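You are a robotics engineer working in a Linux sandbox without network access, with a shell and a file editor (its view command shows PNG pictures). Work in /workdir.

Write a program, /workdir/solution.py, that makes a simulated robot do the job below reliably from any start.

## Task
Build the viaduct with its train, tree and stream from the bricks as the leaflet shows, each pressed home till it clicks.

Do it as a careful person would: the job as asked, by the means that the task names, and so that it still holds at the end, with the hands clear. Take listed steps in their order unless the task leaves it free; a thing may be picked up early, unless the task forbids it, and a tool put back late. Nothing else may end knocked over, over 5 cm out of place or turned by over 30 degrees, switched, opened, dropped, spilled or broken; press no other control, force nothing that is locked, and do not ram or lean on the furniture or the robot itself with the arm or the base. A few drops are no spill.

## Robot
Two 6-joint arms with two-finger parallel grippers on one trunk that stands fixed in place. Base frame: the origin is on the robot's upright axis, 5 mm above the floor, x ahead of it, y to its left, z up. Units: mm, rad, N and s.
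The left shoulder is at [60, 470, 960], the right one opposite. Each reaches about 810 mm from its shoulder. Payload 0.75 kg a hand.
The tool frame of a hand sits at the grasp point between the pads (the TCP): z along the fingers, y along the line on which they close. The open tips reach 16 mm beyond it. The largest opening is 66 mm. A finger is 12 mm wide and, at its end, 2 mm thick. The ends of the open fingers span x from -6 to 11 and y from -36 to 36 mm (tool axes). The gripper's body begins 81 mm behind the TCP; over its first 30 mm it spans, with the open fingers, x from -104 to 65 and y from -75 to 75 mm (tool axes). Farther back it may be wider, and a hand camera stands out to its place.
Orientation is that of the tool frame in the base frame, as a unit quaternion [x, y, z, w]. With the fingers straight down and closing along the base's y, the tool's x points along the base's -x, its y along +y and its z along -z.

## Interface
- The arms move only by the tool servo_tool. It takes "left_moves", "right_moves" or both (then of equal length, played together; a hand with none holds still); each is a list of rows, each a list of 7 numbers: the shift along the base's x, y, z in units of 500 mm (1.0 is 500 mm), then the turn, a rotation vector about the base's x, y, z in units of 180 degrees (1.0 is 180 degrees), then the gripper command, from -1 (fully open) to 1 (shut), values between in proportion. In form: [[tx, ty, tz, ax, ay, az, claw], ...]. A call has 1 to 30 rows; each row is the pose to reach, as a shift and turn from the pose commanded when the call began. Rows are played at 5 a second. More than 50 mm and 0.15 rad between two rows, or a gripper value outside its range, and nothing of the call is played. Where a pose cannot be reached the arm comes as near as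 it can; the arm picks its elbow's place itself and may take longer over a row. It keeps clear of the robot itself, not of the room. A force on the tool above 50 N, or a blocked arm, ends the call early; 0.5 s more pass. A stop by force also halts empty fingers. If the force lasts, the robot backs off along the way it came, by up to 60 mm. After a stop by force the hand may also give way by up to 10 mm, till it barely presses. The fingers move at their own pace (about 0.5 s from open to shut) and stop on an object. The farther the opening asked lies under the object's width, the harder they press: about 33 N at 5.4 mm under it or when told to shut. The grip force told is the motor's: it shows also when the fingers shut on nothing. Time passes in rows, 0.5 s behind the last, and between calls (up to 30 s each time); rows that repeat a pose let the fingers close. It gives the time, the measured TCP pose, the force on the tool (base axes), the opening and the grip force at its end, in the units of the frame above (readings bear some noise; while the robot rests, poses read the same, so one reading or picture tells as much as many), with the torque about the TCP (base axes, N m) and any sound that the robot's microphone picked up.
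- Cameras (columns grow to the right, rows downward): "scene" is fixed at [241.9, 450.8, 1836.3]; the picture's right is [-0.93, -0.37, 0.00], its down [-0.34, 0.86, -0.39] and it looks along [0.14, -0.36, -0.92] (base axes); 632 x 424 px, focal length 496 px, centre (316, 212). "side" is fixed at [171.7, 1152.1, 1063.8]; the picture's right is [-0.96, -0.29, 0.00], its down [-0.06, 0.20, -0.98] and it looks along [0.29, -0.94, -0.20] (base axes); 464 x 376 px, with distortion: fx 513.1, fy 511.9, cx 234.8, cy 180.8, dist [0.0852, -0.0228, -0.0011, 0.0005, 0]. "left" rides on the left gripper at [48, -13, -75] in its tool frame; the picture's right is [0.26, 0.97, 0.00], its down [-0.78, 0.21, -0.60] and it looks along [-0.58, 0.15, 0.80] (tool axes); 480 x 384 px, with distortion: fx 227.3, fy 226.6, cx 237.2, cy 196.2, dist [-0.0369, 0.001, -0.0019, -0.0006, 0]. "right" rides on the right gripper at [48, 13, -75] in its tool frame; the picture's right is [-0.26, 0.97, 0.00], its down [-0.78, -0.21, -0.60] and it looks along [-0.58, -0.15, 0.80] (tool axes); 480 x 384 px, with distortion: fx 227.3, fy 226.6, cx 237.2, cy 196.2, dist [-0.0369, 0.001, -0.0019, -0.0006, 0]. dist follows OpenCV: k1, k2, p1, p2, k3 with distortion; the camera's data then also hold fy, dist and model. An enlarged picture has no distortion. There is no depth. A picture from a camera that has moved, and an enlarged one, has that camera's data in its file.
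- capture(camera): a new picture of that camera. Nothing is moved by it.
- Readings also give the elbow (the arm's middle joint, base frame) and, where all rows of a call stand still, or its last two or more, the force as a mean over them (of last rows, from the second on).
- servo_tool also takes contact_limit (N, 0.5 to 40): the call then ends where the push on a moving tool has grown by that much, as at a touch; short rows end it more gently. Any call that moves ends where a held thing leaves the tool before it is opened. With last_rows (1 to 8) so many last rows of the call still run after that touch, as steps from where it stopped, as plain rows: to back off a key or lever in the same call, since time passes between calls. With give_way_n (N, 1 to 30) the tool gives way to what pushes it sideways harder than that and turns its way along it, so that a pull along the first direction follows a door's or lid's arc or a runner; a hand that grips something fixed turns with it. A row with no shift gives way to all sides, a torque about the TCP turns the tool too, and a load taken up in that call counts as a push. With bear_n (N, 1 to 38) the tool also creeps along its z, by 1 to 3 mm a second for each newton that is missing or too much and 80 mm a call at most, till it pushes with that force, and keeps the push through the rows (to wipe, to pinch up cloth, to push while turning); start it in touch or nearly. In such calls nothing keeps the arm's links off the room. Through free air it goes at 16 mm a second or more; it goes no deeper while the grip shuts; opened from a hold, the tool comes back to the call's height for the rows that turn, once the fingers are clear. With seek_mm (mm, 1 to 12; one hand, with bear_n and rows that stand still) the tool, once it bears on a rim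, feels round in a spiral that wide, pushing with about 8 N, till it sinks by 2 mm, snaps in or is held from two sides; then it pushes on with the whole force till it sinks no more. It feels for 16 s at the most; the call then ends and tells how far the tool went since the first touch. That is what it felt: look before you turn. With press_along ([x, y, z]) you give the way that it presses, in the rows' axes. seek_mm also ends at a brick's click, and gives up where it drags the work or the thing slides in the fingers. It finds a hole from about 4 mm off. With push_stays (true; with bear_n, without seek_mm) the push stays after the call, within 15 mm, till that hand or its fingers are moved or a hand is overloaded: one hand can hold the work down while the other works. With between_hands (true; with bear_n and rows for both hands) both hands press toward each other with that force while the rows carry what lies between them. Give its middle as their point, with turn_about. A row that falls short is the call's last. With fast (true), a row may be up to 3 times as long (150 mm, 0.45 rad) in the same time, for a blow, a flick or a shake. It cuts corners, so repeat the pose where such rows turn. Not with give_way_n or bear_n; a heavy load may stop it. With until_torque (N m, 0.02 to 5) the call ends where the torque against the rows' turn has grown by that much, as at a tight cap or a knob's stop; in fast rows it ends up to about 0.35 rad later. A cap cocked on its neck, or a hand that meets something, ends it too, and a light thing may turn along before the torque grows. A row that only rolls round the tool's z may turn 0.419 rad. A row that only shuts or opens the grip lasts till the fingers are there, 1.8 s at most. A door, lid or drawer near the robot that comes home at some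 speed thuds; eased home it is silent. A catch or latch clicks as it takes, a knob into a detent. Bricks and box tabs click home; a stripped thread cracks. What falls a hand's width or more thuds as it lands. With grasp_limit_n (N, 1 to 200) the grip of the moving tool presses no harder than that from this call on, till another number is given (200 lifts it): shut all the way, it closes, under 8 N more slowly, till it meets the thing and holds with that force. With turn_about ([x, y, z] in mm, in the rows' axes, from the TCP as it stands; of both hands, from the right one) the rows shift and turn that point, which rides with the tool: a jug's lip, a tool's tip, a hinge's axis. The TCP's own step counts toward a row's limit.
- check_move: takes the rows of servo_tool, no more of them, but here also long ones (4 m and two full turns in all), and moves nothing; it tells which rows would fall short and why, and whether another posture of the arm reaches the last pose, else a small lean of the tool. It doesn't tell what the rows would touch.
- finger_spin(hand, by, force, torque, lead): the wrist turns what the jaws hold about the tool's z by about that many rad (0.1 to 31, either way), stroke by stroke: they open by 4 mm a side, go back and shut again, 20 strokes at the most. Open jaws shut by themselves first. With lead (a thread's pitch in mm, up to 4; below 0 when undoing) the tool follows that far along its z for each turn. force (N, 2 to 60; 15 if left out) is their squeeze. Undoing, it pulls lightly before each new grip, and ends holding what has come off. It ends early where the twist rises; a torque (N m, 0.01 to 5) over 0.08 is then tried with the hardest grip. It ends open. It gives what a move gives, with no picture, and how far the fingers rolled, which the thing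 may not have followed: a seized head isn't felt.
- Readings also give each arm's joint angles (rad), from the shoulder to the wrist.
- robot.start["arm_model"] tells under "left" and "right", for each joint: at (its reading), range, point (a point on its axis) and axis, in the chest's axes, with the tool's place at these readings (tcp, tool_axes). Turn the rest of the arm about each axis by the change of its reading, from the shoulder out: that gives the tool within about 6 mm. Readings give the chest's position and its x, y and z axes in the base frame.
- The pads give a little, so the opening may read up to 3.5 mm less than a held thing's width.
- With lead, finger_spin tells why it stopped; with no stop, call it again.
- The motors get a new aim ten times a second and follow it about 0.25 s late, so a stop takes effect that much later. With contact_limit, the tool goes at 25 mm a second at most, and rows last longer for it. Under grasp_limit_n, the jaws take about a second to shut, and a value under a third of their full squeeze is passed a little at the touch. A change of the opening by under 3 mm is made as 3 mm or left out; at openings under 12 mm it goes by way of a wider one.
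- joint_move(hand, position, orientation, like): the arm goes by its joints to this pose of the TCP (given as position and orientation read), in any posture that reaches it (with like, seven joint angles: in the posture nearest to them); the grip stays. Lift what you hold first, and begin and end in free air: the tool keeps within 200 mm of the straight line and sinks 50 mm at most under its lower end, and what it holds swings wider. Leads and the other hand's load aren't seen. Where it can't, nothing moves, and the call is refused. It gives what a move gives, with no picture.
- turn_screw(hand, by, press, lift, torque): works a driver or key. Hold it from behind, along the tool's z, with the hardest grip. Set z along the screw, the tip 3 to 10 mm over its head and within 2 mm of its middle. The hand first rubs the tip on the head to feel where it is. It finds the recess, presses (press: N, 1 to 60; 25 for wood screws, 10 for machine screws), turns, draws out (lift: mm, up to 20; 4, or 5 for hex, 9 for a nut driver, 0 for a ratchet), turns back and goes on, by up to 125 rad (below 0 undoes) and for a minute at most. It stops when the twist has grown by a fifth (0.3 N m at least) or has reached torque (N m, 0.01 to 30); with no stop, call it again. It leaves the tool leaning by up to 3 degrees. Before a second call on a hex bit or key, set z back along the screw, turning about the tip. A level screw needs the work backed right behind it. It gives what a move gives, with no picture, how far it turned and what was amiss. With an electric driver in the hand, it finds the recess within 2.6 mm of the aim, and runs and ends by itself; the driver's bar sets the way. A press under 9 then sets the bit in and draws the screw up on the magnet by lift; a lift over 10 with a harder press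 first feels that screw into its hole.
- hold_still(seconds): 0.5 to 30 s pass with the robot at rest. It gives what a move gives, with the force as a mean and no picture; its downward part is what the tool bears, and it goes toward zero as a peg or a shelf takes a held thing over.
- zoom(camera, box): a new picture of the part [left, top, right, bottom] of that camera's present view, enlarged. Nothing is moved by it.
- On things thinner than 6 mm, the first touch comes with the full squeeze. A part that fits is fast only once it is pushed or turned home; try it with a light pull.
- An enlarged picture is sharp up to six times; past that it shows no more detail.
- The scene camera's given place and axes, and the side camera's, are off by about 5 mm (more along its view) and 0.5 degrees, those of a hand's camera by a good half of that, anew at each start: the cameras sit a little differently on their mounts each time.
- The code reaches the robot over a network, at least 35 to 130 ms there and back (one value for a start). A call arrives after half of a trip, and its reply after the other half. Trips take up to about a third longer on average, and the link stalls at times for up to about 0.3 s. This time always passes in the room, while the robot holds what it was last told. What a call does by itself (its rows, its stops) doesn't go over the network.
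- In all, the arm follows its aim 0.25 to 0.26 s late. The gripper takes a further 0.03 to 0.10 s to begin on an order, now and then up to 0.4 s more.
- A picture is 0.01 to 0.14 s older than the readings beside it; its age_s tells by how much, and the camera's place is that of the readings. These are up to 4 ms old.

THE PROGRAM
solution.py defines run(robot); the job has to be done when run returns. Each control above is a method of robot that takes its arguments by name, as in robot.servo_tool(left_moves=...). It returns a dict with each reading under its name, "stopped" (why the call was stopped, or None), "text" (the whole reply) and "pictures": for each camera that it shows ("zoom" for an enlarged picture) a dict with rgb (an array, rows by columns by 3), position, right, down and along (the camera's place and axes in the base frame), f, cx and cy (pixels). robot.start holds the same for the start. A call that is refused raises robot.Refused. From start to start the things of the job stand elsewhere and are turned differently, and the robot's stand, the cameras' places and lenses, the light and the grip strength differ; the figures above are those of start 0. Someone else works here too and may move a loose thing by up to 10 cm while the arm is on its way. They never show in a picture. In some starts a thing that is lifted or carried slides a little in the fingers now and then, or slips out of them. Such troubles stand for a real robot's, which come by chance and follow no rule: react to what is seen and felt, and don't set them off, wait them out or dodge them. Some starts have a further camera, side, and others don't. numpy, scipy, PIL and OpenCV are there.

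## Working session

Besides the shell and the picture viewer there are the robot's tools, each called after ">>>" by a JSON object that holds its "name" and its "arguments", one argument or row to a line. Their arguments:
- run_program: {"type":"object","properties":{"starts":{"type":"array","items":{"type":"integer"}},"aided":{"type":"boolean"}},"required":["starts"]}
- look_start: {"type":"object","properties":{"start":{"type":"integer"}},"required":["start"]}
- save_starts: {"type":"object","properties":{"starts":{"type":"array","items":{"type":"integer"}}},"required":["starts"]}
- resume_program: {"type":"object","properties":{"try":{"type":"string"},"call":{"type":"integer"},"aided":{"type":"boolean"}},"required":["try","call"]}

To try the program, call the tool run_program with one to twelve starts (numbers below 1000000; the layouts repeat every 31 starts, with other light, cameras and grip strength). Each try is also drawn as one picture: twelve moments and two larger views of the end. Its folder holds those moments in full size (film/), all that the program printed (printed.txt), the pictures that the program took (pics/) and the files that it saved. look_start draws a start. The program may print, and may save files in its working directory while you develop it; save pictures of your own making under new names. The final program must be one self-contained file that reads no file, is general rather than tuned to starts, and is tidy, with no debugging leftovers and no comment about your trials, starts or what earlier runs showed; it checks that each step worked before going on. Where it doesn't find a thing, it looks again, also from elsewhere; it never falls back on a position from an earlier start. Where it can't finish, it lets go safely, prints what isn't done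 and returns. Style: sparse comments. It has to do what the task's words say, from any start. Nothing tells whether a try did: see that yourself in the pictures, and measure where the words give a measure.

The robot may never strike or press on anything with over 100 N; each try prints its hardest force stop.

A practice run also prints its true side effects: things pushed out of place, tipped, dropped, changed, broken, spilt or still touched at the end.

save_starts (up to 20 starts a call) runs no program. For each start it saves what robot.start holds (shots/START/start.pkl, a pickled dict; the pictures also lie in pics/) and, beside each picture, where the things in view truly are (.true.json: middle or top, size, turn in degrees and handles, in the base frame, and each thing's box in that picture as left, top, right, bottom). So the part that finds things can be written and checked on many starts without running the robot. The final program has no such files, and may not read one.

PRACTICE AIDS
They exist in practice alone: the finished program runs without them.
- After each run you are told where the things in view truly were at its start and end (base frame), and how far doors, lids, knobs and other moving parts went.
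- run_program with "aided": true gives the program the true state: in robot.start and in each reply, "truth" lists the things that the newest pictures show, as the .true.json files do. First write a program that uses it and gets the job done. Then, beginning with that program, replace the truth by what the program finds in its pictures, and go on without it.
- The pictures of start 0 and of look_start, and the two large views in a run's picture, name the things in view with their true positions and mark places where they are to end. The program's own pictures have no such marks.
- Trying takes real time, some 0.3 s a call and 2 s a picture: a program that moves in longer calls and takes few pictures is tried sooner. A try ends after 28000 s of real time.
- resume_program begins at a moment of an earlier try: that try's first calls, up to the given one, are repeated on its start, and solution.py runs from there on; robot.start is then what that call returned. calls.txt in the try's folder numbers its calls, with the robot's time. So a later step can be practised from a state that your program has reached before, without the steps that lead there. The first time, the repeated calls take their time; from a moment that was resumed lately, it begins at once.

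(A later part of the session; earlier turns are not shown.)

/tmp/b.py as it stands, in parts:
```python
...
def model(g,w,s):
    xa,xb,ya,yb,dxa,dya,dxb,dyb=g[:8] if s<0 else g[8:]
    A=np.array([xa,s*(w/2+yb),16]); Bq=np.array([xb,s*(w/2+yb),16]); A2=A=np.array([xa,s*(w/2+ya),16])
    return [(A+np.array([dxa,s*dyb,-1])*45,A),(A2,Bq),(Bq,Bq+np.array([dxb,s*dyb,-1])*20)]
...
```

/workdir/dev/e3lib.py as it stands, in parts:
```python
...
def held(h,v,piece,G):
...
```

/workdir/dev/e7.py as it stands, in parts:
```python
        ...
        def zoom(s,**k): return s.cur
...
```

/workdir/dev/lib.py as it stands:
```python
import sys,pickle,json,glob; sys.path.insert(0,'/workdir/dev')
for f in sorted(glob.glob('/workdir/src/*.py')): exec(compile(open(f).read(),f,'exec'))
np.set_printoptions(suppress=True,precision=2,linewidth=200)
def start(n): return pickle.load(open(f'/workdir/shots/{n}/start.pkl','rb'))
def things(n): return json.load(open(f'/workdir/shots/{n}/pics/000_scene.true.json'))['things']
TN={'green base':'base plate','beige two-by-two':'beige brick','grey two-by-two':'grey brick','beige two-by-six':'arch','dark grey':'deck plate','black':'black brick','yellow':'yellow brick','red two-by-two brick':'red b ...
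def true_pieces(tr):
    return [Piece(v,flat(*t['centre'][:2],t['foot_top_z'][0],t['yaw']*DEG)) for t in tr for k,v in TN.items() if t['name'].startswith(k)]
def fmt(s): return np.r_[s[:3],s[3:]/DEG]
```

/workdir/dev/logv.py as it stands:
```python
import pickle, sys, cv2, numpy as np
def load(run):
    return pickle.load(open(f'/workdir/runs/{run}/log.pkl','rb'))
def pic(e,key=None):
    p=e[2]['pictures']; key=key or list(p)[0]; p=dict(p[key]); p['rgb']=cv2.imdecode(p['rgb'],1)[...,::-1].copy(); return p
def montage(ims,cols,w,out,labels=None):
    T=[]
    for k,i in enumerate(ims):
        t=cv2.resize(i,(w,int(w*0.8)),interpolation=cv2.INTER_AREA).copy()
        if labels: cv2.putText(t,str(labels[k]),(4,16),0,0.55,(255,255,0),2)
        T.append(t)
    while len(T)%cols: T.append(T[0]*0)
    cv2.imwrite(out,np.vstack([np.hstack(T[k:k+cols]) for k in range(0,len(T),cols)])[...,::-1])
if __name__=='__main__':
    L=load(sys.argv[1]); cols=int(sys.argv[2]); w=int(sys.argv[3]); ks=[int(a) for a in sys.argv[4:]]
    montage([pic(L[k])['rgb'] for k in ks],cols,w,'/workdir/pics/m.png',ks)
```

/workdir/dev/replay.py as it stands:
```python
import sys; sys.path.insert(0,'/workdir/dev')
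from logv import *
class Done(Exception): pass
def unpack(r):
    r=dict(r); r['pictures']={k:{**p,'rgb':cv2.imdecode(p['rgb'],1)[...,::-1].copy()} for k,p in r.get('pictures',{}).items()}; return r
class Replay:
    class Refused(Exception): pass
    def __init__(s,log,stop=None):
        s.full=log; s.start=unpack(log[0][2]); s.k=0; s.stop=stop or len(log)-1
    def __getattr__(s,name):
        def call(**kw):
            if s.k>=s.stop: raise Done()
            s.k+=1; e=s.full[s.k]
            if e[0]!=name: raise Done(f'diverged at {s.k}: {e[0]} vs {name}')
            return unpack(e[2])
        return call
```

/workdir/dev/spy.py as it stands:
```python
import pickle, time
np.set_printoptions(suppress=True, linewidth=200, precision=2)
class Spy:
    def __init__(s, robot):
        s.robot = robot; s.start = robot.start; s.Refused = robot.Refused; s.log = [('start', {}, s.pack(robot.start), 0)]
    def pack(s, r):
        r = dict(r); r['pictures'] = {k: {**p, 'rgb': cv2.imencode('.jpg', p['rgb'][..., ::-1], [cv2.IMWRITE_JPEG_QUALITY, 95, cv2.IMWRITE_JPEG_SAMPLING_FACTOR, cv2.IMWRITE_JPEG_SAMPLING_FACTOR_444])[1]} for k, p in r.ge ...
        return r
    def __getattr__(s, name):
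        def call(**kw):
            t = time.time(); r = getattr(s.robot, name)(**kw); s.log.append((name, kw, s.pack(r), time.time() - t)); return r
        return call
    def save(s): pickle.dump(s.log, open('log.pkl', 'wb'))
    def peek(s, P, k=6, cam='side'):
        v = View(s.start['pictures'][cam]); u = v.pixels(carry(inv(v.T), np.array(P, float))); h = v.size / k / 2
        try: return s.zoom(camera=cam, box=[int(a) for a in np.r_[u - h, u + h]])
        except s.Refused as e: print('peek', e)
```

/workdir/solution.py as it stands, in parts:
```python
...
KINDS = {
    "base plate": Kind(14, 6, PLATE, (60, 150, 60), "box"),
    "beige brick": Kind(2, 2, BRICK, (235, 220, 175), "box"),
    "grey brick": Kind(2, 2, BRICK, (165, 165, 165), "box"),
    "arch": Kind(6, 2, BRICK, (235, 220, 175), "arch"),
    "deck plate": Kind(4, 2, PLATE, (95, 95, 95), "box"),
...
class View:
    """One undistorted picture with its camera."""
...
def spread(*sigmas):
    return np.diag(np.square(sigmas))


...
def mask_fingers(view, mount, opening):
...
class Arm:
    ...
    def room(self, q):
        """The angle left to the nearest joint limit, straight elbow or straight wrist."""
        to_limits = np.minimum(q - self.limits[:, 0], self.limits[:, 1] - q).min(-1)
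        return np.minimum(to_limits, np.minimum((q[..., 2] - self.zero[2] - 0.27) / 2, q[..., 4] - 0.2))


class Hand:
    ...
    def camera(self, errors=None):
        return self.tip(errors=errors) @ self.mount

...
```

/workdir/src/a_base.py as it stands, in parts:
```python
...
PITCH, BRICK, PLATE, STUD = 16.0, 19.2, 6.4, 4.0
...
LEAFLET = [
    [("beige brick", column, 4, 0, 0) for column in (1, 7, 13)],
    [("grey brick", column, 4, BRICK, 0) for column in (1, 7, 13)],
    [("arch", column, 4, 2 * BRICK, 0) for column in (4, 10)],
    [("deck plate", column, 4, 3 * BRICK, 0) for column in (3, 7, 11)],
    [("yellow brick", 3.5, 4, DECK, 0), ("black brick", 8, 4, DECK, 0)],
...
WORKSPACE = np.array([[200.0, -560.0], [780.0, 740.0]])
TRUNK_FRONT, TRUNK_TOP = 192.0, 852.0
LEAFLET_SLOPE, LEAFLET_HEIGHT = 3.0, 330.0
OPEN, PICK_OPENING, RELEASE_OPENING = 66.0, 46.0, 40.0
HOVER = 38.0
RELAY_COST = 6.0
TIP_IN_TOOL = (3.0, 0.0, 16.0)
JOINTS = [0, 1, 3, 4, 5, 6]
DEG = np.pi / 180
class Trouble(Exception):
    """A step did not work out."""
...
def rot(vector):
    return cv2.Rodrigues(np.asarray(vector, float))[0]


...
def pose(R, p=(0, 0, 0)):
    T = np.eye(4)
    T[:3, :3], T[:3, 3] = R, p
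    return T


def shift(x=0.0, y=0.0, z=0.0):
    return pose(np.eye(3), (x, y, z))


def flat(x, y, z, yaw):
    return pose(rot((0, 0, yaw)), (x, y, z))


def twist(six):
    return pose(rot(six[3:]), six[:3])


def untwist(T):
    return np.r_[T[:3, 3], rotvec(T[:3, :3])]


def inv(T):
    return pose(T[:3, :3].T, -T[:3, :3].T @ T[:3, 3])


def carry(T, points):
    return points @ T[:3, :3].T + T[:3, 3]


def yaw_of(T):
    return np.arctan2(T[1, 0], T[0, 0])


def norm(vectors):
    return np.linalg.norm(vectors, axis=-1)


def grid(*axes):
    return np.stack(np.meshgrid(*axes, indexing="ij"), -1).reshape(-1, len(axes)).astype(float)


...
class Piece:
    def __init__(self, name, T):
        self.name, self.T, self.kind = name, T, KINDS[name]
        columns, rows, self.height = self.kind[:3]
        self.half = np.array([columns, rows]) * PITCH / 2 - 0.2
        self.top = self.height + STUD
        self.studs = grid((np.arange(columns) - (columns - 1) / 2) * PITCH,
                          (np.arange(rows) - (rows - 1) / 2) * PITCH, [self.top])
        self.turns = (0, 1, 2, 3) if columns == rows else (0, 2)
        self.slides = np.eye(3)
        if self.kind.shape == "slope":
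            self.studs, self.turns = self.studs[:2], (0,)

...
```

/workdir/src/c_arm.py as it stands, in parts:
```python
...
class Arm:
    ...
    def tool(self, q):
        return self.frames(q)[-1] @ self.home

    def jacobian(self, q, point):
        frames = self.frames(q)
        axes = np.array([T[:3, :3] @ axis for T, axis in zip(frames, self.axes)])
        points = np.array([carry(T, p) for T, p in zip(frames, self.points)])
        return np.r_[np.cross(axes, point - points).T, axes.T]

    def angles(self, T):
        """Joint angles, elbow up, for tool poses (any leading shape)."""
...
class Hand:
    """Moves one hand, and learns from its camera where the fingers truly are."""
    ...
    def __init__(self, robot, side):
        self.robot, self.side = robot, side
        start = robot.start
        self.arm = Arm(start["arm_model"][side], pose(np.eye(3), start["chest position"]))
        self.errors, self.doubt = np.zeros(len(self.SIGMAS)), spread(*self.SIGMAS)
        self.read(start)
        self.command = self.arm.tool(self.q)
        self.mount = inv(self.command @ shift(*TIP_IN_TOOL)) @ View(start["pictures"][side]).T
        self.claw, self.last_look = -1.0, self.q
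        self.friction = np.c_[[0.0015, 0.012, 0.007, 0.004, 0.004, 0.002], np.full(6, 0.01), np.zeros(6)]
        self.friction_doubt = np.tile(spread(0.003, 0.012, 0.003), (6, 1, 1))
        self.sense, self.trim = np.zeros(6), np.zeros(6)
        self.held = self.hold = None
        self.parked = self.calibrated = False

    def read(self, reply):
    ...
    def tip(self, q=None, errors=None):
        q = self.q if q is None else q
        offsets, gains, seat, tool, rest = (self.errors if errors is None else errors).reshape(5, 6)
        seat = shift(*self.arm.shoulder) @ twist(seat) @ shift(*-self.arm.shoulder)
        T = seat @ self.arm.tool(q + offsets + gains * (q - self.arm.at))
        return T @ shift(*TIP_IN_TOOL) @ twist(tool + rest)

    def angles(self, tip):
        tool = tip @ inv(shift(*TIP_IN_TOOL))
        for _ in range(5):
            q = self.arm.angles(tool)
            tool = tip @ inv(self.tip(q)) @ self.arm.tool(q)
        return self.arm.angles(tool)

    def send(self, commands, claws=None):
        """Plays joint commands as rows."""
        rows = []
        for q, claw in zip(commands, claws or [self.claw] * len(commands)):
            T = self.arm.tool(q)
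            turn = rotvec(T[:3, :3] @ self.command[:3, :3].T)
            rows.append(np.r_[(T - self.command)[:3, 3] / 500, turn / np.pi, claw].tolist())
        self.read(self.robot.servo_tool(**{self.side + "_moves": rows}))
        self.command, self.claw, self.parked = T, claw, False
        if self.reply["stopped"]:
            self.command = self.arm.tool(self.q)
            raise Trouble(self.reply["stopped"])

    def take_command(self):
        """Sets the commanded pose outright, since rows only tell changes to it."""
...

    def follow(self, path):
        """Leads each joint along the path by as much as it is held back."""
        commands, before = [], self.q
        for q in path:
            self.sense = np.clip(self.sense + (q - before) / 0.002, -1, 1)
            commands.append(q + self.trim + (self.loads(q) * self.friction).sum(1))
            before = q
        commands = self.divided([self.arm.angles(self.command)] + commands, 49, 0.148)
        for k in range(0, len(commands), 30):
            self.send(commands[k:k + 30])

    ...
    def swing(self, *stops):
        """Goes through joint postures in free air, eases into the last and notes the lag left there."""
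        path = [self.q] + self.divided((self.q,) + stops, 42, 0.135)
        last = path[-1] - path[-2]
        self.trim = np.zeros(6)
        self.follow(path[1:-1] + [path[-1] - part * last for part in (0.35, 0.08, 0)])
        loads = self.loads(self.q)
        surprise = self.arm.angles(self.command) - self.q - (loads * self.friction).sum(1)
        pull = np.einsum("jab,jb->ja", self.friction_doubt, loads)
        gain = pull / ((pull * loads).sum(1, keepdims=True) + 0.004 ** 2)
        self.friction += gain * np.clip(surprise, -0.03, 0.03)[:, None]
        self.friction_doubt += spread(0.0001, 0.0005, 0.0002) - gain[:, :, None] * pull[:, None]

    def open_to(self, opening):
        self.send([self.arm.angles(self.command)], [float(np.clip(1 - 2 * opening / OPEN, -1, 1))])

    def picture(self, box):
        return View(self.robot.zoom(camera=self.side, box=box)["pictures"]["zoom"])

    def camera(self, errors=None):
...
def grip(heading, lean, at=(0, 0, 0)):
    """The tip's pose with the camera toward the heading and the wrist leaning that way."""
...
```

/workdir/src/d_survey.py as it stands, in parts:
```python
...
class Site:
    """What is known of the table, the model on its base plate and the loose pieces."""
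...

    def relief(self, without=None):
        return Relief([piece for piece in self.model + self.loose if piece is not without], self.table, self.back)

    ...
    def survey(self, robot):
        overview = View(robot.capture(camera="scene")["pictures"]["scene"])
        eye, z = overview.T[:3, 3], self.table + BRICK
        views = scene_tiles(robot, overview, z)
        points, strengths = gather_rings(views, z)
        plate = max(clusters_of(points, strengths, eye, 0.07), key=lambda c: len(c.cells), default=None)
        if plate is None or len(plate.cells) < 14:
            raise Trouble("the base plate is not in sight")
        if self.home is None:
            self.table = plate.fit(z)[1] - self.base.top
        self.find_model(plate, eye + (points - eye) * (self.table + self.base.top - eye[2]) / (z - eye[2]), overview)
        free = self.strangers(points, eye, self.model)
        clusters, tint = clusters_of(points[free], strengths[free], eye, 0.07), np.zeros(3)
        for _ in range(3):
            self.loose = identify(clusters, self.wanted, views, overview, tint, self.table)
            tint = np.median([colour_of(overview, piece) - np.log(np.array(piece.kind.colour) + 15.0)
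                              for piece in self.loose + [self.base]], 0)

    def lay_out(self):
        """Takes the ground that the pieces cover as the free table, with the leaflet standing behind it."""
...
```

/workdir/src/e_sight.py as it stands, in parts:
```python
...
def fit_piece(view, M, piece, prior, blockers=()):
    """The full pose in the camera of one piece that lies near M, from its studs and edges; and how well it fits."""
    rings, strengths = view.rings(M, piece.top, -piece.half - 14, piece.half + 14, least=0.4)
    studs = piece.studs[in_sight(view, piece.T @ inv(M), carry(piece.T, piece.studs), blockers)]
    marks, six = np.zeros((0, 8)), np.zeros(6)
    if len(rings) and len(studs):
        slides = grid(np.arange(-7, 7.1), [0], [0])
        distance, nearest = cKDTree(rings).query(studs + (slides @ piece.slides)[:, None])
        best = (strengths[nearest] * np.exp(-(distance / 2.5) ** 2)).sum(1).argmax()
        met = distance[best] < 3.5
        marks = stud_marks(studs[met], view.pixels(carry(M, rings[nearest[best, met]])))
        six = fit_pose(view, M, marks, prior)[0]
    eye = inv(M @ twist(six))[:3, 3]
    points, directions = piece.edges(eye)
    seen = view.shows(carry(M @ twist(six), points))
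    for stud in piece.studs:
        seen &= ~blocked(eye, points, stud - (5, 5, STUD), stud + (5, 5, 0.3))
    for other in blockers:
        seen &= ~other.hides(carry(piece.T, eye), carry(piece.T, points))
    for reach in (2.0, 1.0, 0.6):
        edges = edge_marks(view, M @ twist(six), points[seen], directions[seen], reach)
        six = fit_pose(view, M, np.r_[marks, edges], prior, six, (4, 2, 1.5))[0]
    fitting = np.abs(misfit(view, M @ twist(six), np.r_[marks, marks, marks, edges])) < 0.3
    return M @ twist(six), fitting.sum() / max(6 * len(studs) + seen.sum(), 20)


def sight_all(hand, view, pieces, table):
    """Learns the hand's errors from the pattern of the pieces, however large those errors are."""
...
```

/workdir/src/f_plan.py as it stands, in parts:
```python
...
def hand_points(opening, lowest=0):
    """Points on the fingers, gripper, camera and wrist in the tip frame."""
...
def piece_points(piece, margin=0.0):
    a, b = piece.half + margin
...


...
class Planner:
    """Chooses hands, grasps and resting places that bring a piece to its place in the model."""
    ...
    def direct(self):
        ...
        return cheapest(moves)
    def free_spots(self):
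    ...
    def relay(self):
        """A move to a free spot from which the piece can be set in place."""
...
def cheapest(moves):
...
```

```bash
cd /workdir && cat > /tmp/kp.py <<'EOF'
exec(open('/workdir/dev/lib.py').read())
from replay import *
for run in ('013_start9','013_start13','013_start15','013_start26'):
    L=load(run); r=Replay(L); h=Hand(r,'left'); X=[];Y=[];Z=[]
    for e in L[1:]:
        if e[0]=='joint_move' and e[1]['hand']=='left': h.command=pose(Rotation.from_quat(e[1]['orientation']).as_matrix(),e[1]['position'])
        if e[0]=='servo_tool' and 'left_moves' in e[1]:
            row=np.array(e[1]['left_moves'][-1]); h.command=pose(rot(row[3:6]*np.pi)@h.command[:3,:3],h.command[:3,3]+row[:3]*500); h.read(e[2])
            J=h.arm.jacobian(h.q,h.arm.tool(h.q)[:3,3]); Y.append(J.T@np.r_[h.force/1000,e[2]['left_torque']]); X.append(h.arm.angles(h.command)-h.q); Z.append(J[2])
    X,Y,Z=map(np.array,(X,Y,Z)); o=[]
    for j in range(6):
        A=np.c_[Y[:,j],Z[:,j],np.ones(len(X))]; c=np.linalg.lstsq(A,X[:,j],rcond=None)[0]; o.append('%.0f(%.1f/%.1f)'%(-1/c[0],(A@c-X[:,j]).std()*1e3,X[:,j].std()*1e3))
    print(run,o)
print(h.arm.limits,h.arm.links,h.arm.zero); print([k for k in L[-1][2]]); print(L[-1][2]['text'][:600])
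EOF
python3 /tmp/kp.py; head -30 runs/013_start9/calls.txt | cut -c1-100
```

```text
013_start9 ['2379(2.1/2.1)', '208(2.8/3.1)', '-480(2.9/3.5)', '2662(2.4/2.9)', '413(3.2/3.6)', '18(3.4/3.9)']
013_start13 ['483(3.1/3.1)', '196(4.8/5.1)', '395(5.1/5.3)', '-816(2.4/3.2)', '820(3.6/3.7)', '135(4.1/4.2)']
013_start15 ['703(2.0/2.1)', '231(3.6/3.9)', '442(3.9/4.1)', '799(2.7/3.0)', '1865(3.4/3.4)', '-28(3.4/3.5)']
013_start26 ['543(2.3/2.3)', '195(4.3/4.5)', '-55878(4.5/4.9)', '167(2.6/2.7)', '956(2.9/2.9)', '-49(2.9/2.9)']
[[-3.05  3.05]
 [-1.82  1.22]
 [ 0.03  3.11]
 [-3.05  3.05]
 [-1.83  2.2 ]
 [-3.05  3.05]] [305.89 299.99 199.72] [-0.  -0.2  0.2  0.   0.  -0. ]
['stopped', 'text', 'time_s', 'left_position', 'left_orientation', 'left_contact_force', 'left_torque', 'left_gripper_width', 'left_finger_force', 'left_joint angles', 'left_elbow', 'right_position', 'right_orientation', 'right_contact_force', 'right_torque', 'right_gripper_width', 'right_finger_force', 'right_joint angles', 'right_elbow', "right joints allow a turn about the tool's z of", 'chest position', 'chest axes', 'truth', 'pictures']
time_s: 89.7
left_position: [48.5, 248.4, 1027.0]
left_orientation: [0.706, 0.708, -0.004, -0.001]
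left_contact_force: [0.7, -4.2, 1.6]
left_torque: [-0.06, 0.07, -0.02]
left_gripper_width: 65.9
left_finger_force: 0.0
left_joint angles: [1.616, -0.452, 0.0, 2.121, 0.007, 1.47, 0.049]
left_elbow: [63.9, 548.1, 1256.0]
right_position: [50.0, -248.3, 1026.4]
right_orientation: [0.708, -0.707, -0.001, 0.001]
right_contact_force: [-0.1, 4.1, 2.5]
right_torque: [-0.15, -0.03, 0.03]
right_gripper_width: 65.9
right_finger_force: 0.1
right_joint angles: [1.614, -0.449, 0.0, 2.119, 0.002, 1.471, 0.04]
r
1 0.8 s joint_move
2 4.4 s servo_tool
3 5.3 s joint_move
4 8.9 s servo_tool
5 8.9 s capture
6 9.0 s zoom
7 9.1 s zoom
8 9.1 s zoom
9 9.2 s zoom
10 9.2 s zoom
11 9.3 s zoom
12 9.4 s zoom
13 9.4 s zoom
14 9.5 s zoom
15 9.6 s zoom
16 9.6 s zoom
17 9.7 s zoom
18 9.8 s zoom
19 9.9 s zoom
20 9.9 s zoom
21 10.0 s zoom
22 13.4 s servo_tool
23 13.4 s zoom
24 13.5 s zoom
25 13.6 s zoom
26 15.9 s servo_tool
27 17.5 s servo_tool
28 19.1 s servo_tool
29 20.6 s servo_tool
30 22.2 s servo_tool
```

```bash
cd /workdir && python3 - <<'EOF'
import re
def sub(f,a,b,n=1):
    s=open(f).read(); assert a in s,(f,a); open(f,'w').write(s.replace(a,b,n))
sub('src/a_base.py',"        self.slides = np.eye(3)\n","")
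sub('src/a_base.py',"HOVER = 38.0\n","HOVER = 38.0\nWHOLE_VIEW, CLOSE_VIEW, FINGER_VIEW = [0, 0, 480, 384], [80, 0, 400, 256], [100, 60, 380, 284]\n")
sub('src/e_sight.py',"""        slides = grid(np.arange(-7, 7.1), [0], [0])
        distance, nearest = cKDTree(rings).query(studs + (slides @ piece.slides)[:, None])
""","""        slides = grid(np.arange(-7, 7.1), np.arange(-7, 7.1), [0])
        distance, nearest = cKDTree(rings).query(studs + slides[:, None])
""")
sub('src/c_arm.py','''    def follow(self, path):
        """Leads each joint along the path by as much as it is held back."""
        commands, before = [], self.q
''','''    def follow(self, before, path):
        """Leads each joint along the path by as much as it is held back."""
        commands = []
''')
sub('src/c_arm.py',"self.follow(path[1:-1] +","self.follow(self.q, path[1:-1] +")
sub('src/c_arm.py','''    def send(self, commands, claws=None):
        """Plays joint commands as rows."""
        rows = []
        for q, claw in zip(commands, claws or [self.claw] * len(commands)):
''','''    def send(self, commands):
        """Plays joint commands as rows."""
        rows, claw = [], 1 - 2 * self.asked / OPEN
        for q in commands:
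''')
sub('src/c_arm.py',"self.command, self.claw, self.parked = T, claw, False","self.command, self.parked = T, False")
sub('src/c_arm.py',"self.claw, self.last_look = -1.0, self.q","self.asked, self.last_look = OPEN, self.q")
sub('src/c_arm.py','''    def open_to(self, opening):
        self.send([self.arm.angles(self.command)], [float(np.clip(1 - 2 * opening / OPEN, -1, 1))])

    def picture(self, box):
        return View(self.robot.zoom(camera=self.side, box=box)["pictures"]["zoom"])
''','''    def line(self, start, end):
        """Joint postures on the straight way from one tip pose to another."""
        count = int(norm((end - start)[:3, 3]) / 40) + 1
        return [self.angles(shift(*(start - end)[:3, 3] * k / count) @ end) for k in range(count)][::-1]

    def slide(self, end):
        self.swing(*self.line(self.tip(), end))

    def dab(self, tip):
        """Lifts the hand a little and lets it down to a pose: sticky joints cannot make a small step."""
        path = [self.angles(shift(z=z) @ tip) for z in (6, 2.5, 0)]
        self.follow(path[-1], path)

    def correct(self, tip):
        self.trim = np.clip(self.trim + 0.5 * (self.angles(tip) - self.q), -0.025, 0.025)

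    def reach(self, tip, leeway):
        self.slide(tip)
        for _ in range(6):
            miss = (self.tip() - tip)[:3, 3]
            if abs(miss[2]) < leeway and norm(miss[:2]) < 2.5:
                break
            self.correct(tip)
            self.dab(tip)

    def press(self, force):
        """Presses straight down and eases off again; tells whether something clicked."""
        rest = self.arm.angles(self.command)
        give = self.arm.jacobian(self.q, (self.arm.tool(self.q) @ shift(*TIP_IN_TOOL))[:3, 3])[2] / STIFFNESS
        self.send([rest - give * force * part for part in (0.35, 0.7, 1, 1, 0.5, 0)])
        return "click" in str(self.reply.get("heard"))

    def open_to(self, opening):
        self.asked = opening
        self.send([self.arm.angles(self.command)])

    def picture(self, box):
        view = View(self.robot.zoom(camera=self.side, box=box)["pictures"]["zoom"])
        mask_fingers(view, self.mount, self.opening)
        return view
''')
sub('src/a_base.py',"JOINTS = ","STIFFNESS = 230e3\nJOINTS = ")
sub('src/d_survey.py',"eye, 0.07), np.zeros(3)","eye, 0.11), np.zeros(3)")
EOF
cat > src/g_build.py <<'EOF'
# ---------------------------------------------------------------- building

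class Builder:
    def __init__(self, robot):
        self.robot, self.site = robot, Site(TABLE_GUESS)
        self.hands = [Hand(robot, side) for side in ("left", "right")]
        self.steps = [entry for step in LEAFLET for entry in step]

    def prepare(self):
        for hand in self.hands:
            hand.take_command()
            hand.swing(hand.angles(hand.berth))
            hand.parked = True
        site = self.site
        site.survey(self.robot)
        if site.base.T[0, 1] < 0:
            site.base.T = site.base.T @ flat(0, 0, 0, np.pi)
        site.lay_out()

    def build(self):
        while self.steps:
            self.add(self.steps[0])
            self.site.wanted.remove(self.steps.pop(0)[0])

    def add(self, entry):
        for _ in range(8):
            try:
                if self.bring(entry):
                    return
            except Trouble as trouble:
                print(f"{entry[0]}: {trouble}; looking again")
                self.recover()
        raise Trouble(f"the {entry[0]} could not be set in place")

    def bring(self, entry):
        """Brings a piece one move nearer to its place; tells whether it is home."""
        target = self.site.target(*entry)
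        planners = [Planner(self.site, self.hands, piece, target) for piece in self.site.loose
                    if piece.name == target.name]
        move = direct = cheapest(planner.direct() for planner in planners)
        if not direct or direct.cost > RELAY_COST:
            move = cheapest([direct] + [planner.relay() for planner in planners])
        if not move:
            self.drag(cheapest(planner.drag() for planner in planners))
            return False
        self.lift(move)
        if move is direct:
            self.place(move)
        else:
            self.set_down(move.hand, move.end)
        return move is direct

    def recover(self):
        self.clear_hands()
        self.site.survey(self.robot)

    def clear_hands(self):
        for hand in self.hands:
            if not hand.parked:
                hand.slide(shift(z=HOVER) @ hand.tip())
                hand.take_command()
                if hand.held and hand.opening > 20:
                    self.set_down(hand, hand.origin)
                hand.held = None
                self.park(hand)

    def park(self, hand):
        if not hand.parked:
            self.travel(hand, hand.berth, OPEN)
            hand.parked = True

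    def call_up(self, hand):
        """Clears the other hand away; a hand that is used for the first time finds its fingers and its bearings."""
        for other in self.hands:
            if other is not hand:
                self.park(other)
        if hand.calibrated:
            return
        pieces, shoulder = self.site.model + self.site.loose, hand.arm.shoulder[:2]
        nearest = sorted((piece.T[:2, 3] - shoulder for piece in pieces), key=norm)[:4]
        x, y = outward = np.mean(nearest, 0)
        at = shoulder + outward * min(norm(outward) - 40, 540) / norm(outward)
        self.travel(hand, grip(np.arctan2(-y, -x), 0, (*at, self.site.table + 170)), OPEN)
        hand.mount, share = locate_fingers(hand.picture(FINGER_VIEW), hand.mount, hand.opening)
        for box in (WHOLE_VIEW, CLOSE_VIEW):
            sight_all(hand, hand.picture(box), pieces, self.site.table)
        hand.calibrated = True

    def travel(self, hand, goal, opening):
        """Goes by the lowest free way to the goal, or to the lowest free place above it."""
        relief, points = self.site.relief(without=hand.held), hand_points(max(opening, hand.opening))
        if hand.held:
            points = np.r_[points, carry(hand.hold, piece_points(hand.held))]
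        raised = np.array([shift(z=z) for z in range(0, 300, 5)]) @ goal
        start, goal = hand.tip(), raised[(relief.gap(raised, points, True) > 0).argmax()]
        for level in np.arange(min(start[2, 3], goal[2, 3]), 1100, 15):
            up, over = (shift(z=max(0, level - T[2, 3])) @ T for T in (start, goal))
            way = np.linspace(hand.angles(up), hand.angles(over), 40)
            if relief.gap(np.array([hand.tip(q) for q in way]), points, True).min() > 6:
                break
        hand.asked = opening
        stops = hand.line(start, up) * (level > start[2, 3]) + [way[-1]] + hand.line(over, goal) * (level > goal[2, 3])
        hand.swing(*stops)

    def approach(self, move, opening):
        """Brings the fingers down to a loose piece, by what the hand's camera sees on the way."""
        hand, piece = move.hand, move.piece
        self.call_up(hand)
        others = [other for other in self.site.model + self.site.loose if other is not piece]
        self.travel(hand, shift(z=HOVER) @ piece.T @ move.grasp, opening)
        for _ in range(3):
            sight(hand, hand.picture(CLOSE_VIEW), [piece], others)
            above = shift(z=piece.top + 8 - move.grasp[2, 3]) @ piece.T @ move.grasp
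            if norm((hand.tip() - above)[:2, 3]) < 5:
                break
            hand.slide(above)
        hand.reach(piece.T @ move.grasp, 2.5 if piece.height == BRICK else 1.2)

    def lift(self, move):
        hand, piece = move.hand, move.piece
        self.approach(move, PICK_OPENING)
        hand.open_to(0)
        if not 27 < hand.opening < 34:
            hand.open_to(PICK_OPENING)
            raise Trouble("the fingers did not get hold of it")
        x, _, z, _, lean, _ = untwist(inv(hand.tip()) @ piece.T @ move.grasp)
        hand.held, hand.origin, hand.hold = piece, piece.T, twist((x, 0, z, 0, lean, 0)) @ inv(move.grasp)
        hand.slide(shift(z=HOVER) @ hand.tip())

    def check_hold(self, hand):
        """Measures how the piece lies in the fingers; gives the picture."""
        if hand.opening < 20:
            raise Trouble("it slipped out of the fingers")
        view, piece = hand.picture(CLOSE_VIEW), hand.held
        axes = np.kron(np.eye(2), hand.hold[:3, :3])
        prior = axes.T @ spread(2.5, 0.7, 2.5, 0.02, 0.08, 0.1 if piece.kind.shape == "round" else 0.02) @ axes
        M, share = fit_piece(view, inv(hand.mount) @ hand.hold, piece, prior)
        if share < 0.35:
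            raise Trouble("it lies askew in the fingers")
        hand.hold = hand.mount @ M
        piece.T = hand.tip() @ hand.hold
        return view

    def set_down(self, hand, T):
        self.travel(hand, shift(z=10) @ T @ inv(hand.hold), 0)
        hand.slide(shift(z=-0.5) @ T @ inv(hand.hold))
        self.let_go(hand, T, PICK_OPENING)

    def let_go(self, hand, T, opening):
        hand.open_to(opening)
        hand.held.T, hand.held = T, None
        hand.slide(shift(z=HOVER) @ hand.tip())

    def drag(self, move):
        if not move:
            raise Trouble("none is seen within reach")
        hand, piece = move.hand, move.piece
        self.approach(move._replace(grasp=shift(z=10) @ move.grasp), PICK_OPENING)
        hand.open_to(0)
        start, end = (shift(z=-2) @ T @ move.grasp for T in (piece.T, move.end))
        hand.follow(hand.q, [hand.angles(start)] * 2 + [hand.angles(T) for T in np.linspace(start, end, 12)])
        piece.T = hand.tip() @ inv(move.grasp)
        piece.T = flat(*piece.T[:2, 3], self.site.table, yaw_of(move.end))
        hand.slide(shift(z=HOVER) @ hand.tip())

    def offset(self, hand, seat):
        """The pose of the held piece relative to its place in the model, from one picture."""
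        view = self.check_hold(hand)
        return inv(hand.mount @ sight(hand, view, self.site.model, self.site.loose) @ seat) @ hand.hold

    def place(self, move):
        site, hand, piece = self.site, move.hand, move.piece
        seat, target = inv(site.base.T) @ move.end, Piece(piece.name, move.end)
        joints, aside = site.joints(target) * (1, 1, 0), site.free_side(target)

        def aim(height, away=0):
            return site.base.T @ seat @ shift(*aside * away, height) @ inv(hand.hold)

        self.travel(hand, aim(25, 6), 0)
        self.offset(hand, seat)
        if aside.any():
            hand.slide(aim(max(14, (hand.tip() - aim(0))[2, 3] - 10), 6))
        hand.slide(aim(10, 5))
        force, height = 12 + 2 * len(joints), 7
        for peck in range(40):
            misses = carry(self.offset(hand, seat), joints) - joints
            wide, high = norm(misses[:, :2]).max(), misses[:, 2].mean()
            if misses[:, 2].max() < STUD - 0.25 or wide < 0.45 and high < STUD + 1:
                clicked = hand.press(force)
                misses = carry(self.offset(hand, seat), joints) - joints
                if misses[:, 2].max() < STUD - 0.25:
                    break
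            elif peck:
                hand.correct(aim(height if high > STUD + 0.6 else high))
                height = 2.3 if wide < 2 or peck > 2 else height
            hand.dab(aim(height))
        else:
            raise Trouble("it does not find its studs")
        site.loose.remove(piece)
        site.model.append(piece)
        self.let_go(hand, site.base.T @ seat, RELEASE_OPENING)
        if not clicked:
            self.press_home(hand, piece, joints)

    def press_home(self, hand, piece, joints):
        for force in (28, 38):
            touch = pose(hand.tip()[:3, :3], carry(piece.T, piece.studs.mean(0)))
            hand.asked = 0
            hand.reach(shift(z=6) @ touch, 3)
            hand.follow(hand.q, [hand.angles(shift(z=z) @ touch) for z in (0, -STUD)])
            clicked = hand.press(force)
            hand.slide(shift(z=25) @ touch)
            if clicked:
                return


def run(robot):
    builder = Builder(robot)
    try:
        builder.prepare()
        builder.build()
    except Trouble as trouble:
        print(f"Not finished: {trouble}. Still to do: {', '.join(builder.site.wanted)}.")
    builder.clear_hands()
EOF
python3 - <<'EOF'
def sub(f,a,b,n=1):
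    s=open(f).read(); assert a in s,(f,a); open(f,'w').write(s.replace(a,b,n))
sub('/workdir/src/a_base.py',"TRUNK_FRONT, TRUNK_TOP","TABLE_GUESS = 740.0\nTRUNK_FRONT, TRUNK_TOP")
sub('/workdir/src/c_arm.py',"        self.held = self.hold = None\n","""        outward = np.sign(self.arm.shoulder[1])
        self.berth = grip(outward * np.pi / 2, 0, (50, outward * 250, 1010))
        self.held = self.hold = self.origin = None
""")
sub('/workdir/src/d_survey.py',"    def relief(self",'''    def free_side(self, target):
        """The direction, in a piece's own frame, away from the parts of the model that it must pass closely."""
        away = np.zeros(2)
        for side in np.r_[np.eye(2), -np.eye(2)]:
            beside = carry(target.T, grid(*(side * (target.half + 3))[:, None], np.arange(STUD + 1, 60, 5)))
            away -= side * any(piece.distance(beside).min() < 0 for piece in self.model)
        return away

    def relief(self''')
sub('/workdir/src/g_build.py',"hand.line(start, up) * (level > start[2, 3]) + [way[-1]] + hand.line(over, goal) * (level > goal[2, 3])","hand.line(start, up) + [way[-1]] + hand.line(over, goal)")
sub('/workdir/src/c_arm.py',"count = int(norm((end - start)[:3, 3]) / 40) + 1","count = int(np.ceil(norm((end - start)[:3, 3]) / 40))")
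EOF
cat > dev/trace.py <<'EOF'

# ---- dev tracing
import traceback, copy
_run = run
CK = []
def _k(): return len(SPY.log) - 1 + K0
def _say(*a): print('#%d' % _k(), *a, file=TR, flush=True)
def _wrap(cls, name, after=None, before=None):
    f = getattr(cls, name)
    def g(self, *a, **k):
        if before: before(self, *a, **k)
        r = f(self, *a, **k)
        if after: after(r, self, *a, **k)
        return r
    setattr(cls, name, g)
def _plain(o, memo):
    if id(o) in memo: return memo[id(o)]
    if isinstance(o, (Builder, Hand, Arm, Site, Piece)):
        d = memo[id(o)] = {'__c': type(o).__name__}
        d.update({k: _plain(v, memo) for k, v in o.__dict__.items() if k != 'robot'}); return d
    if isinstance(o, list): return [_plain(v, memo) for v in o]
    return copy.deepcopy(o)
def _rich(o, memo, robot):
    if id(o) in memo: return memo[id(o)]
    if isinstance(o, dict) and '__c' in o:
        c = globals()[o['__c']]; x = memo[id(o)] = c.__new__(c)
        x.__dict__.update({k: _rich(v, memo, robot) for k, v in o.items() if k != '__c'})
        if c in (Builder, Hand): x.robot = robot
        return x
    if isinstance(o, list): return [_rich(v, memo, robot) for v in o]
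    return copy.deepcopy(o)
def _ck(b, *a):
    CK.append((_k(), _plain(b, {}))); _say('==', *a, 't=%.0f real=%.0f' % (max(h.reply['time_s'] for h in b.hands), time.time() - T0))
def _mv(kind):
    return lambda b, m, *a: m and _say(kind, m.hand.side, m.piece.name, 'cost %.1f' % m.cost, m.piece.T[:2, 3].round(), round(yaw_of(m.piece.T) / DEG), 'lean %.0f' % (np.arcsin(-m.grasp[2, 0]) / DEG), '->', None if m.end is None else m.end[:3, 3].round())
def _trace():
    global sight, fit_piece, locate_fingers
    _wrap(Builder, 'bring', before=_ck)
    _wrap(Builder, 'lift', before=_mv('lift')); _wrap(Builder, 'drag', before=_mv('drag'))
    _wrap(Builder, 'offset', lambda r, b, h, s: _say('  off', fmt(untwist(r)), 'hold', h.hold[:3, 3].round(1), 'sh %.2f' % LAST[0], 'base', b.site.base.T[:2, 3].round(1), 'F', h.force[2]))
    _wrap(Hand, 'press', lambda r, h, f, *a, **k: _say('  press', f, r))
    _wrap(Hand, 'reach', lambda r, h, T, *a: _say('  reach', (h.tip() - T)[:3, 3].round(1)))
    _wrap(Hand, 'read', lambda r, h, rep: (rep.get('heard') or rep.get('stopped')) and _say('  !', rep.get('heard'), rep.get('stopped')))
    _wrap(Site, 'survey', lambda r, s, *a: _say('survey', len(s.loose), 'of', len(s.wanted), 'table %.1f' % s.table, s.base.T[:2, 3].round()))
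    s0, f0, l0 = sight, fit_piece, locate_fingers
    def sight(hand, view, body, *a, **k):
        T, t = body[0].T, hand.tip(); r = s0(hand, view, body, *a, **k); d = fmt(untwist(inv(T) @ body[0].T)); e = (hand.tip() - t)[:3, 3]
        if len(body[0].studs) < 50 or norm(e) > 1.5: _say('  sight', body[0].name, d[[0, 1, 5]].round(1), 'hand', e.round(1))
        return r
    def fit_piece(*a, **k):
        r = f0(*a, **k); LAST[0] = r[1]; return r
    def locate_fingers(*a):
        r = l0(*a); _say('fingers %.2f' % r[1]); return r
    def init(s, *a): Exception.__init__(s, *a); _say('TROUBLE', *a)
    Trouble.__init__ = init
LAST = [0]
def run(robot):
    global SPY, K0, TR, T0
    SPY = Spy(robot); TR = open('trace.txt', 'w'); T0 = time.time(); K0 = RESUME[1] if RESUME else 0; _trace()
    try:
        if RESUME:
            b = _rich([s for k, s in pickle.load(open('/workdir/runs/%s/ck.pkl' % RESUME[0], 'rb')) if k == K0][-1], {}, SPY)
            try: b.build()
            except Trouble as e: print('Not finished', e)
            b.clear_hands()
        else: _run(SPY)
    except Exception: print(traceback.format_exc()[-1500:])
    finally: _say('END real=%.0f' % (time.time() - T0)); SPY.save(); pickle.dump(CK, open('ck.pkl', 'wb'))
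EOF
cat > mk.sh <<'EOF'
#!/bin/bash
# mk.sh [RUN CALL] : dev build (trace.txt, log.pkl, ck.pkl), optionally resuming; EXTRA=file appends dev code
cd /workdir; cat src/*.py dev/spy.py dev/trace.py > solution.py
if [ -n "$1" ]; then echo "RESUME=('$1',$2)"; else echo "RESUME=None"; fi >> solution.py
[ -n "$EXTRA" ] && cat $EXTRA >> solution.py
python3 -m py_compile solution.py && echo built
EOF
chmod +x mk.sh; cat > /tmp/x.py <<'EOF'
_rec=Builder.recover; NREC=[0]
def _r(b,*a):
    NREC[0]+=1
    if NREC[0]>3: raise RuntimeError('too many troubles')
    _rec(b,*a)
Builder.recover=_r
EOF
cp /tmp/x.py dev/x_limit.py; EXTRA=dev/x_limit.py ./mk.sh
```

```text
built
```

>>> {"name": "run_program", "arguments": {
  "starts": [3,0],
  "aided": true
}}

```text
start 3: the program crashed; ended at 20 s after 27 calls; force stops 0; side effects: none; picture: runs/014_start3/film.png
truly, at the start (base frame, mm): green base plate middle [369.0, 164.0, 750.0], turned -90.0 degrees; beige two-by-two brick middle [483.0, 264.0, 756.0], turned 83.0 degrees; beige two-by-two brick middle [318.0, 3.0, 756.0], turned -42.0 degrees; beige two-by-two brick middle [559.0, -224.0, 756.0], turned 138.0 degrees; grey two-by-two brick middle [503.0, -7.0, 756.0], turned -98.0 degrees; grey two-by-two brick middle [281.0, -201.0, 756.0], turned -154.0 degrees; grey two-by-two brick middle [569.0, 83.0, 756.0], turned -121.0 degrees; beige two-by-six arch brick middle [566.0, -156.0, 756.0], turned 160.0 degrees; beige two-by-six arch brick middle [324.0, -111.0, 756.0], turned 74.0 degrees; dark grey two-by-four building plate middle [497.0, 340.0, 750.0], turned 84.0 degrees; dark grey two-by-four building plate middle [434.0, 349.0, 750.0], turned -102.0 degrees; dark grey two-by-four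 building plate middle [544.0, 246.0, 750.0], turned -126.0 degrees; black two-by-four brick middle [437.0, -31.0, 756.0], turned -81.0 degrees; yellow two-by-three brick middle [359.0, 345.0, 756.0], turned 157.0 degrees; red two-by-two brick middle [359.0, -251.0, 756.0], turned 58.0 degrees; red two-by-two sloped brick middle [623.0, 321.0, 756.0], turned 77.0 degrees
truly, at the end (base frame, mm): green base plate middle [369.0, 164.0, 750.0], turned -90.0 degrees; beige two-by-two brick middle [483.0, 264.0, 756.0], turned 83.0 degrees; beige two-by-two brick middle [318.0, 3.0, 756.0], turned -42.0 degrees; beige two-by-two brick middle [559.0, -224.0, 756.0], turned 138.0 degrees; grey two-by-two brick middle [503.0, -7.0, 756.0], turned -98.0 degrees; grey two-by-two brick middle [281.0, -201.0, 756.0], turned -154.0 degrees; grey two-by-two brick middle [569.0, 83.0, 756.0], turned -121.0 degrees; beige two-by-six arch brick middle [566.0, -156.0, 756.0], turned 160.0 degrees; beige two-by-six arch brick middle [324.0, -111.0, 756.0], turned 74.0 degrees; dark grey two-by-four building plate middle [497.0, 340.0, 750.0], turned 84.0 degrees; dark grey two-by-four building plate middle [434.0, 349.0, 750.0], turned -102.0 degrees; dark grey two-by-four building plate middle [544.0, 246.0, 750.0], turned -126.0 degrees; black two-by-four brick middle [437.0, -31.0, 756.0], turned -81.0 degrees; yellow two-by-three brick middle [359.0, 345.0, 756.0], turned 157.0 degrees; red two-by-two brick middle [359.0, -251.0, 756.0], turned 58.0 degrees; red two-by-two sloped brick middle [623.0, 321.0, 756.0], turned 77.0 degrees
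Traceback (most recent call last):
  File "solution.py", line 1379, in run
    else: _run(SPY)
          ~~~~^^^^^
  File "solution.py", line 1293, in run
    builder.build()
    ~~~~~~~~~~~~~^^
  File "solution.py", line 1094, in build
    self.add(self.steps[0])
    ~~~~~~~~^^^^^^^^^^^^^^^
  File "solution.py", line 1100, in add
    if self.bring(entry):
       ~~~~~~~~~~^^^^^^^
  File "solution.py", line 1325, in g
    r = f(self, *a, **k)
  File "solution.py", line 1118, in bring
    self.lift(move)
    ~~~~~~~~~^^^^^^
  File "solution.py", line 1325, in g
    r = f(self, *a, **k)
  File "solution.py", line 1193, in lift
    self.approach(move, PICK_OPENING)
    ~~~~~~~~~~~~~^^^^^^^^^^^^^^^^^^^^
  File "solution.py", line 1184, in approach
    sight(hand, hand.picture(CLOSE_VIEW), [piece], others)
    ~~~~~^^^^^^^^^^^^^^^^^^^^^^^^^^^^^^^^^^^^^^^^^^^^^^^^^
  File "solution.py", line 1360, in sight
    T, t = body[0].T, hand.tip(); r = s0(hand, view, body, *a, **k); d = fmt(untwist(inv(T) @ body[0].T)); e = (hand.tip() - t)[:3, 3]
                                                                         ^^^
NameError: name 'fmt' is not defined

Traceback (most recent call last):
  File "solution.py", line 1381, in run
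    finally: _say('END real=%.0f' % (time.time() - T0)); SPY.save(); pickle.dump(CK, open('ck.pkl', 'wb'))
                                                                     ~~~~~~~~~~~^^^^^^^^^^^^^^^^^^^^^^^^^^
_pickle.PicklingError: Can't pickle <class '<run_path>.Kind'>: import of module '<run_path>' failed

start 0: the program crashed; ended at 24 s after 25 calls; force stops 0; side effects: none; picture: runs/014_start0/film.png
truly, at the start (base frame, mm): green base plate middle [434.0, 136.0, 743.0], turned 77.0 degrees; beige two-by-two brick middle [597.0, 312.0, 749.0], turned 100.0 degrees; beige two-by-two brick middle [429.0, -200.0, 749.0], turned 90.0 degrees; beige two-by-two brick middle [476.0, -87.0, 749.0], turned 86.0 degrees; grey two-by-two brick middle [569.0, 158.0, 749.0], turned 171.0 degrees; grey two-by-two brick middle [355.0, -3.0, 749.0], turned 140.0 degrees; grey two-by-two brick middle [585.0, 231.0, 749.0], turned -155.0 degrees; beige two-by-six arch brick middle [388.0, -116.0, 749.0], turned -102.0 degrees; beige two-by-six arch brick middle [318.0, -115.0, 749.0], turned 96.0 degrees; dark grey two-by-four building plate middle [600.0, 404.0, 743.0], turned 177.0 degrees; dark grey two-by-four building plate middle [703.0, 320.0, 743.0], turned 169.0 degrees; dark grey two-by-four building plate middle [696.0, 257.0, 743.0], turned -16.0 degrees; black two-by-four brick middle [586.0, -183.0, 749.0], turned 53.0 degrees; yellow two-by-three brick middle [458.0, 427.0, 749.0], turned -101.0 degrees; red two-by-two brick middle [471.0, -149.0, 749.0], turned -41.0 degrees; red two-by-two sloped brick middle [696.0, 373.0, 749.0], turned -112.0 degrees
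truly, at the end (base frame, mm): green base plate middle [434.0, 136.0, 743.0], turned 77.0 degrees; beige two-by-two brick middle [597.0, 312.0, 749.0], turned 100.0 degrees; beige two-by-two brick middle [429.0, -200.0, 749.0], turned 90.0 degrees; beige two-by-two brick middle [476.0, -87.0, 749.0], turned 86.0 degrees; grey two-by-two brick middle [569.0, 158.0, 749.0], turned 171.0 degrees; grey two-by-two brick middle [355.0, -3.0, 749.0], turned 140.0 degrees; grey two-by-two brick middle [585.0, 231.0, 749.0], turned -155.0 degrees; beige two-by-six arch brick middle [388.0, -116.0, 749.0], turned -102.0 degrees; beige two-by-six arch brick middle [318.0, -115.0, 749.0], turned 96.0 degrees; dark grey two-by-four building plate middle [600.0, 404.0, 743.0], turned 177.0 degrees; dark grey two-by-four building plate middle [703.0, 320.0, 743.0], turned 169.0 degrees; dark grey two-by-four building plate middle [696.0, 257.0, 743.0], turned -16.0 degrees; black two-by-four brick middle [586.0, -183.0, 749.0], turned 53.0 degrees; yellow two-by-three brick middle [458.0, 427.0, 749.0], turned -101.0 degrees; red two-by-two brick middle [471.0, -149.0, 749.0], turned -41.0 degrees; red two-by-two sloped brick middle [696.0, 373.0, 749.0], turned -112.0 degrees
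Traceback (most recent call last):
  File "solution.py", line 1379, in run
    else: _run(SPY)
          ~~~~^^^^^
  File "solution.py", line 1293, in run
    builder.build()
    ~~~~~~~~~~~~~^^
  File "solution.py", line 1094, in build
    self.add(self.steps[0])
    ~~~~~~~~^^^^^^^^^^^^^^^
  File "solution.py", line 1100, in add
    if self.bring(entry):
       ~~~~~~~~~~^^^^^^^
  File "solution.py", line 1325, in g
    r = f(self, *a, **k)
  File "solution.py", line 1118, in bring
    self.lift(move)
    ~~~~~~~~~^^^^^^
  File "solution.py", line 1325, in g
    r = f(self, *a, **k)
  File "solution.py", line 1193, in lift
    self.approach(move, PICK_OPENING)
    ~~~~~~~~~~~~~^^^^^^^^^^^^^^^^^^^^
  File "solution.py", line 1184, in approach
    sight(hand, hand.picture(CLOSE_VIEW), [piece], others)
    ~~~~~^^^^^^^^^^^^^^^^^^^^^^^^^^^^^^^^^^^^^^^^^^^^^^^^^
  File "solution.py", line 1360, in sight
    T, t = body[0].T, hand.tip(); r = s0(hand, view, body, *a, **k); d = fmt(untwist(inv(T) @ body[0].T)); e = (hand.tip() - t)[:3, 3]
                                                                         ^^^
NameError: name 'fmt' is not defined

Traceback (most recent call last):
  File "solution.py", line 1381, in run
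    finally: _say('END real=%.0f' % (time.time() - T0)); SPY.save(); pickle.dump(CK, open('ck.pkl', 'wb'))
                                                                     ~~~~~~~~~~~^^^^^^^^^^^^^^^^^^^^^^^^^^
_pickle.PicklingError: Can't pickle <class '<run_path>.Kind'>: import of module '<run_path>' failed
```

```bash
cd /workdir && python3 - <<'EOF'
def sub(f,a,b,n=1):
    s=open(f).read(); assert a in s,(f,a); open(f,'w').write(s.replace(a,b,n))
sub('dev/trace.py',"CK = []\n","CK = []\ndef fmt(s): return np.r_[s[:3], s[3:] / DEG]\n")
sub('dev/trace.py',"if k != 'robot'","if k not in ('robot', 'kind')")
sub('dev/trace.py',"        if c in (Builder, Hand)","        if c is Piece: x.kind = KINDS[x.name]\n        if c in (Builder, Hand)")
sub('dev/trace.py',"print(traceback.format_exc()[-1500:])","_say(traceback.format_exc()); print('EXC', traceback.format_exc()[-200:])")
EOF
cat > dev/sub.py <<'EOF'
def sub(f,a,b,n=1):
    f='/workdir/'+f; s=open(f).read(); assert a in s,(f,a); open(f,'w').write(s.replace(a,b,n))
def between(f,a,b,new):
    f='/workdir/'+f; s=open(f).read(); i=s.index(a); j=s.index(b,i+1) if b else len(s); open(f,'w').write(s[:i]+new+s[j:])
EOF
cat > dev/mock.py <<'EOF'
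# runs solution.py on a kinematic stand-in without vision: python3 dev/mock.py START...
import sys,os,json,pickle
exec(open('/workdir/dev/lib.py').read()); exec(compile(open('/workdir/solution.py').read(),'/workdir/solution.py','exec'))
os.makedirs('/tmp/mock',exist_ok=True); os.chdir('/tmp/mock')
class Mock:
    class Refused(Exception): pass
    def __init__(s,n):
        s.start=start(n); s.H={k:Hand(s,k) for k in ('left','right')}; s.T={k:h.command for k,h in s.H.items()}; s.w={k:66 for k in s.T}; s.t=0
    def reply(s):
        r={'stopped':None,'time_s':s.t,'pictures':{},'heard':'click'}
        for k,T in s.T.items():
            q=s.H[k].arm.angles(T); r.update({k+'_joint angles':np.insert(q,2,0),k+'_position':s.H[k].arm.tool(q)[:3,3],k+'_gripper_width':s.w[k],k+'_contact_force':[0,0,0]})
        return r
    def servo_tool(s,**kw):
        k='left' if 'left_moves' in kw else 'right'; rows=np.array(kw[k+'_moves']); assert len(rows)<=30; T0=P=s.T[k]
        for row in rows:
            T=pose(rot(row[3:6]*np.pi)@T0[:3,:3],T0[:3,3]+500*row[:3]); d=untwist(inv(P)@T); P=T
            assert norm(d[:3])<50 and norm(d[3:])<.15 and abs(row[6])<=1,d
            if s.H[k].arm.room(s.H[k].arm.angles(T))<=0: print('limit',k,s.H[k].arm.angles(T))
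        s.T[k]=T; s.w[k]=max(31,(1-row[6])*33); s.t+=len(rows)*.2+.7; return s.reply()
    def joint_move(s,hand,position,orientation,like): s.T[hand]=pose(Rotation.from_quat(orientation).as_matrix(),position); return s.reply()
    def hold_still(s,seconds): return s.reply()
    def zoom(s,camera,box): return {'pictures':{'zoom':s.start['pictures'][camera]}}
def survey(s,robot,*a):
    if s.base.T is None:
        T=true_pieces(things(N)); s.table=T[0].T[2,3]; s.base.T=T[0].T; s.loose=T[1:]; s.lay_out(); rng=np.random.default_rng(N)
        for name in list(KINDS)[-4:]:
            p=Piece(name,np.eye(4)); f=Planner(s,[],p,p).free_spots(); p.T=f[rng.integers(len(f))]; s.loose.append(p)
Site.survey=survey
sight=lambda hand,view,body,*a,**k: inv(hand.camera())@body[0].T
fit_piece=lambda view,M,*a,**k:(M,1.)
sight_all=lambda *a:None
locate_fingers=lambda v,m,o:(m,1.)
for N in map(int,sys.argv[1:]):
    m=Mock(N); run(m); print(N,'sim time',round(m.t)); _trace=lambda:None
EOF
EXTRA=dev/x_limit.py ./mk.sh; time python3 dev/mock.py 0 2>&1 | tail -20; grep -v "off\|sight" /tmp/mock/trace.txt | tail -30 | cut -c1-170
```

```text
built
0 sim time 651
#430   ! click None
#431   ! click None
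#433   ! click None
#433   reach [-0.  -0.1 -0.3]
#434   ! click None
#435   ! click None
#436   ! click None
#437   ! click None
#438   ! click None
#439   ! click None
#439 == ('lime round brick', 10, 1, 19.2, 0) t=625 real=8
#439 lift left lime round brick cost 2.3 [344. -16.] 0 lean -12 -> [392.  96. 764.]
#440   ! click None
#441   ! click None
#443   ! click None
#443   reach [-0.   0.2 -0.2]
#444   ! click None
#445   ! click None
#446   ! click None
#448   ! click None
#450   ! click None
#452   ! click None
#454   ! click None
#454   press 20 True
#456   ! click None
#457   ! click None
#458   ! click None
#459   ! click None
#460   ! click None
#460 END real=8
real	0m8.543s
user	0m8.508s
sys	0m0.312s
```

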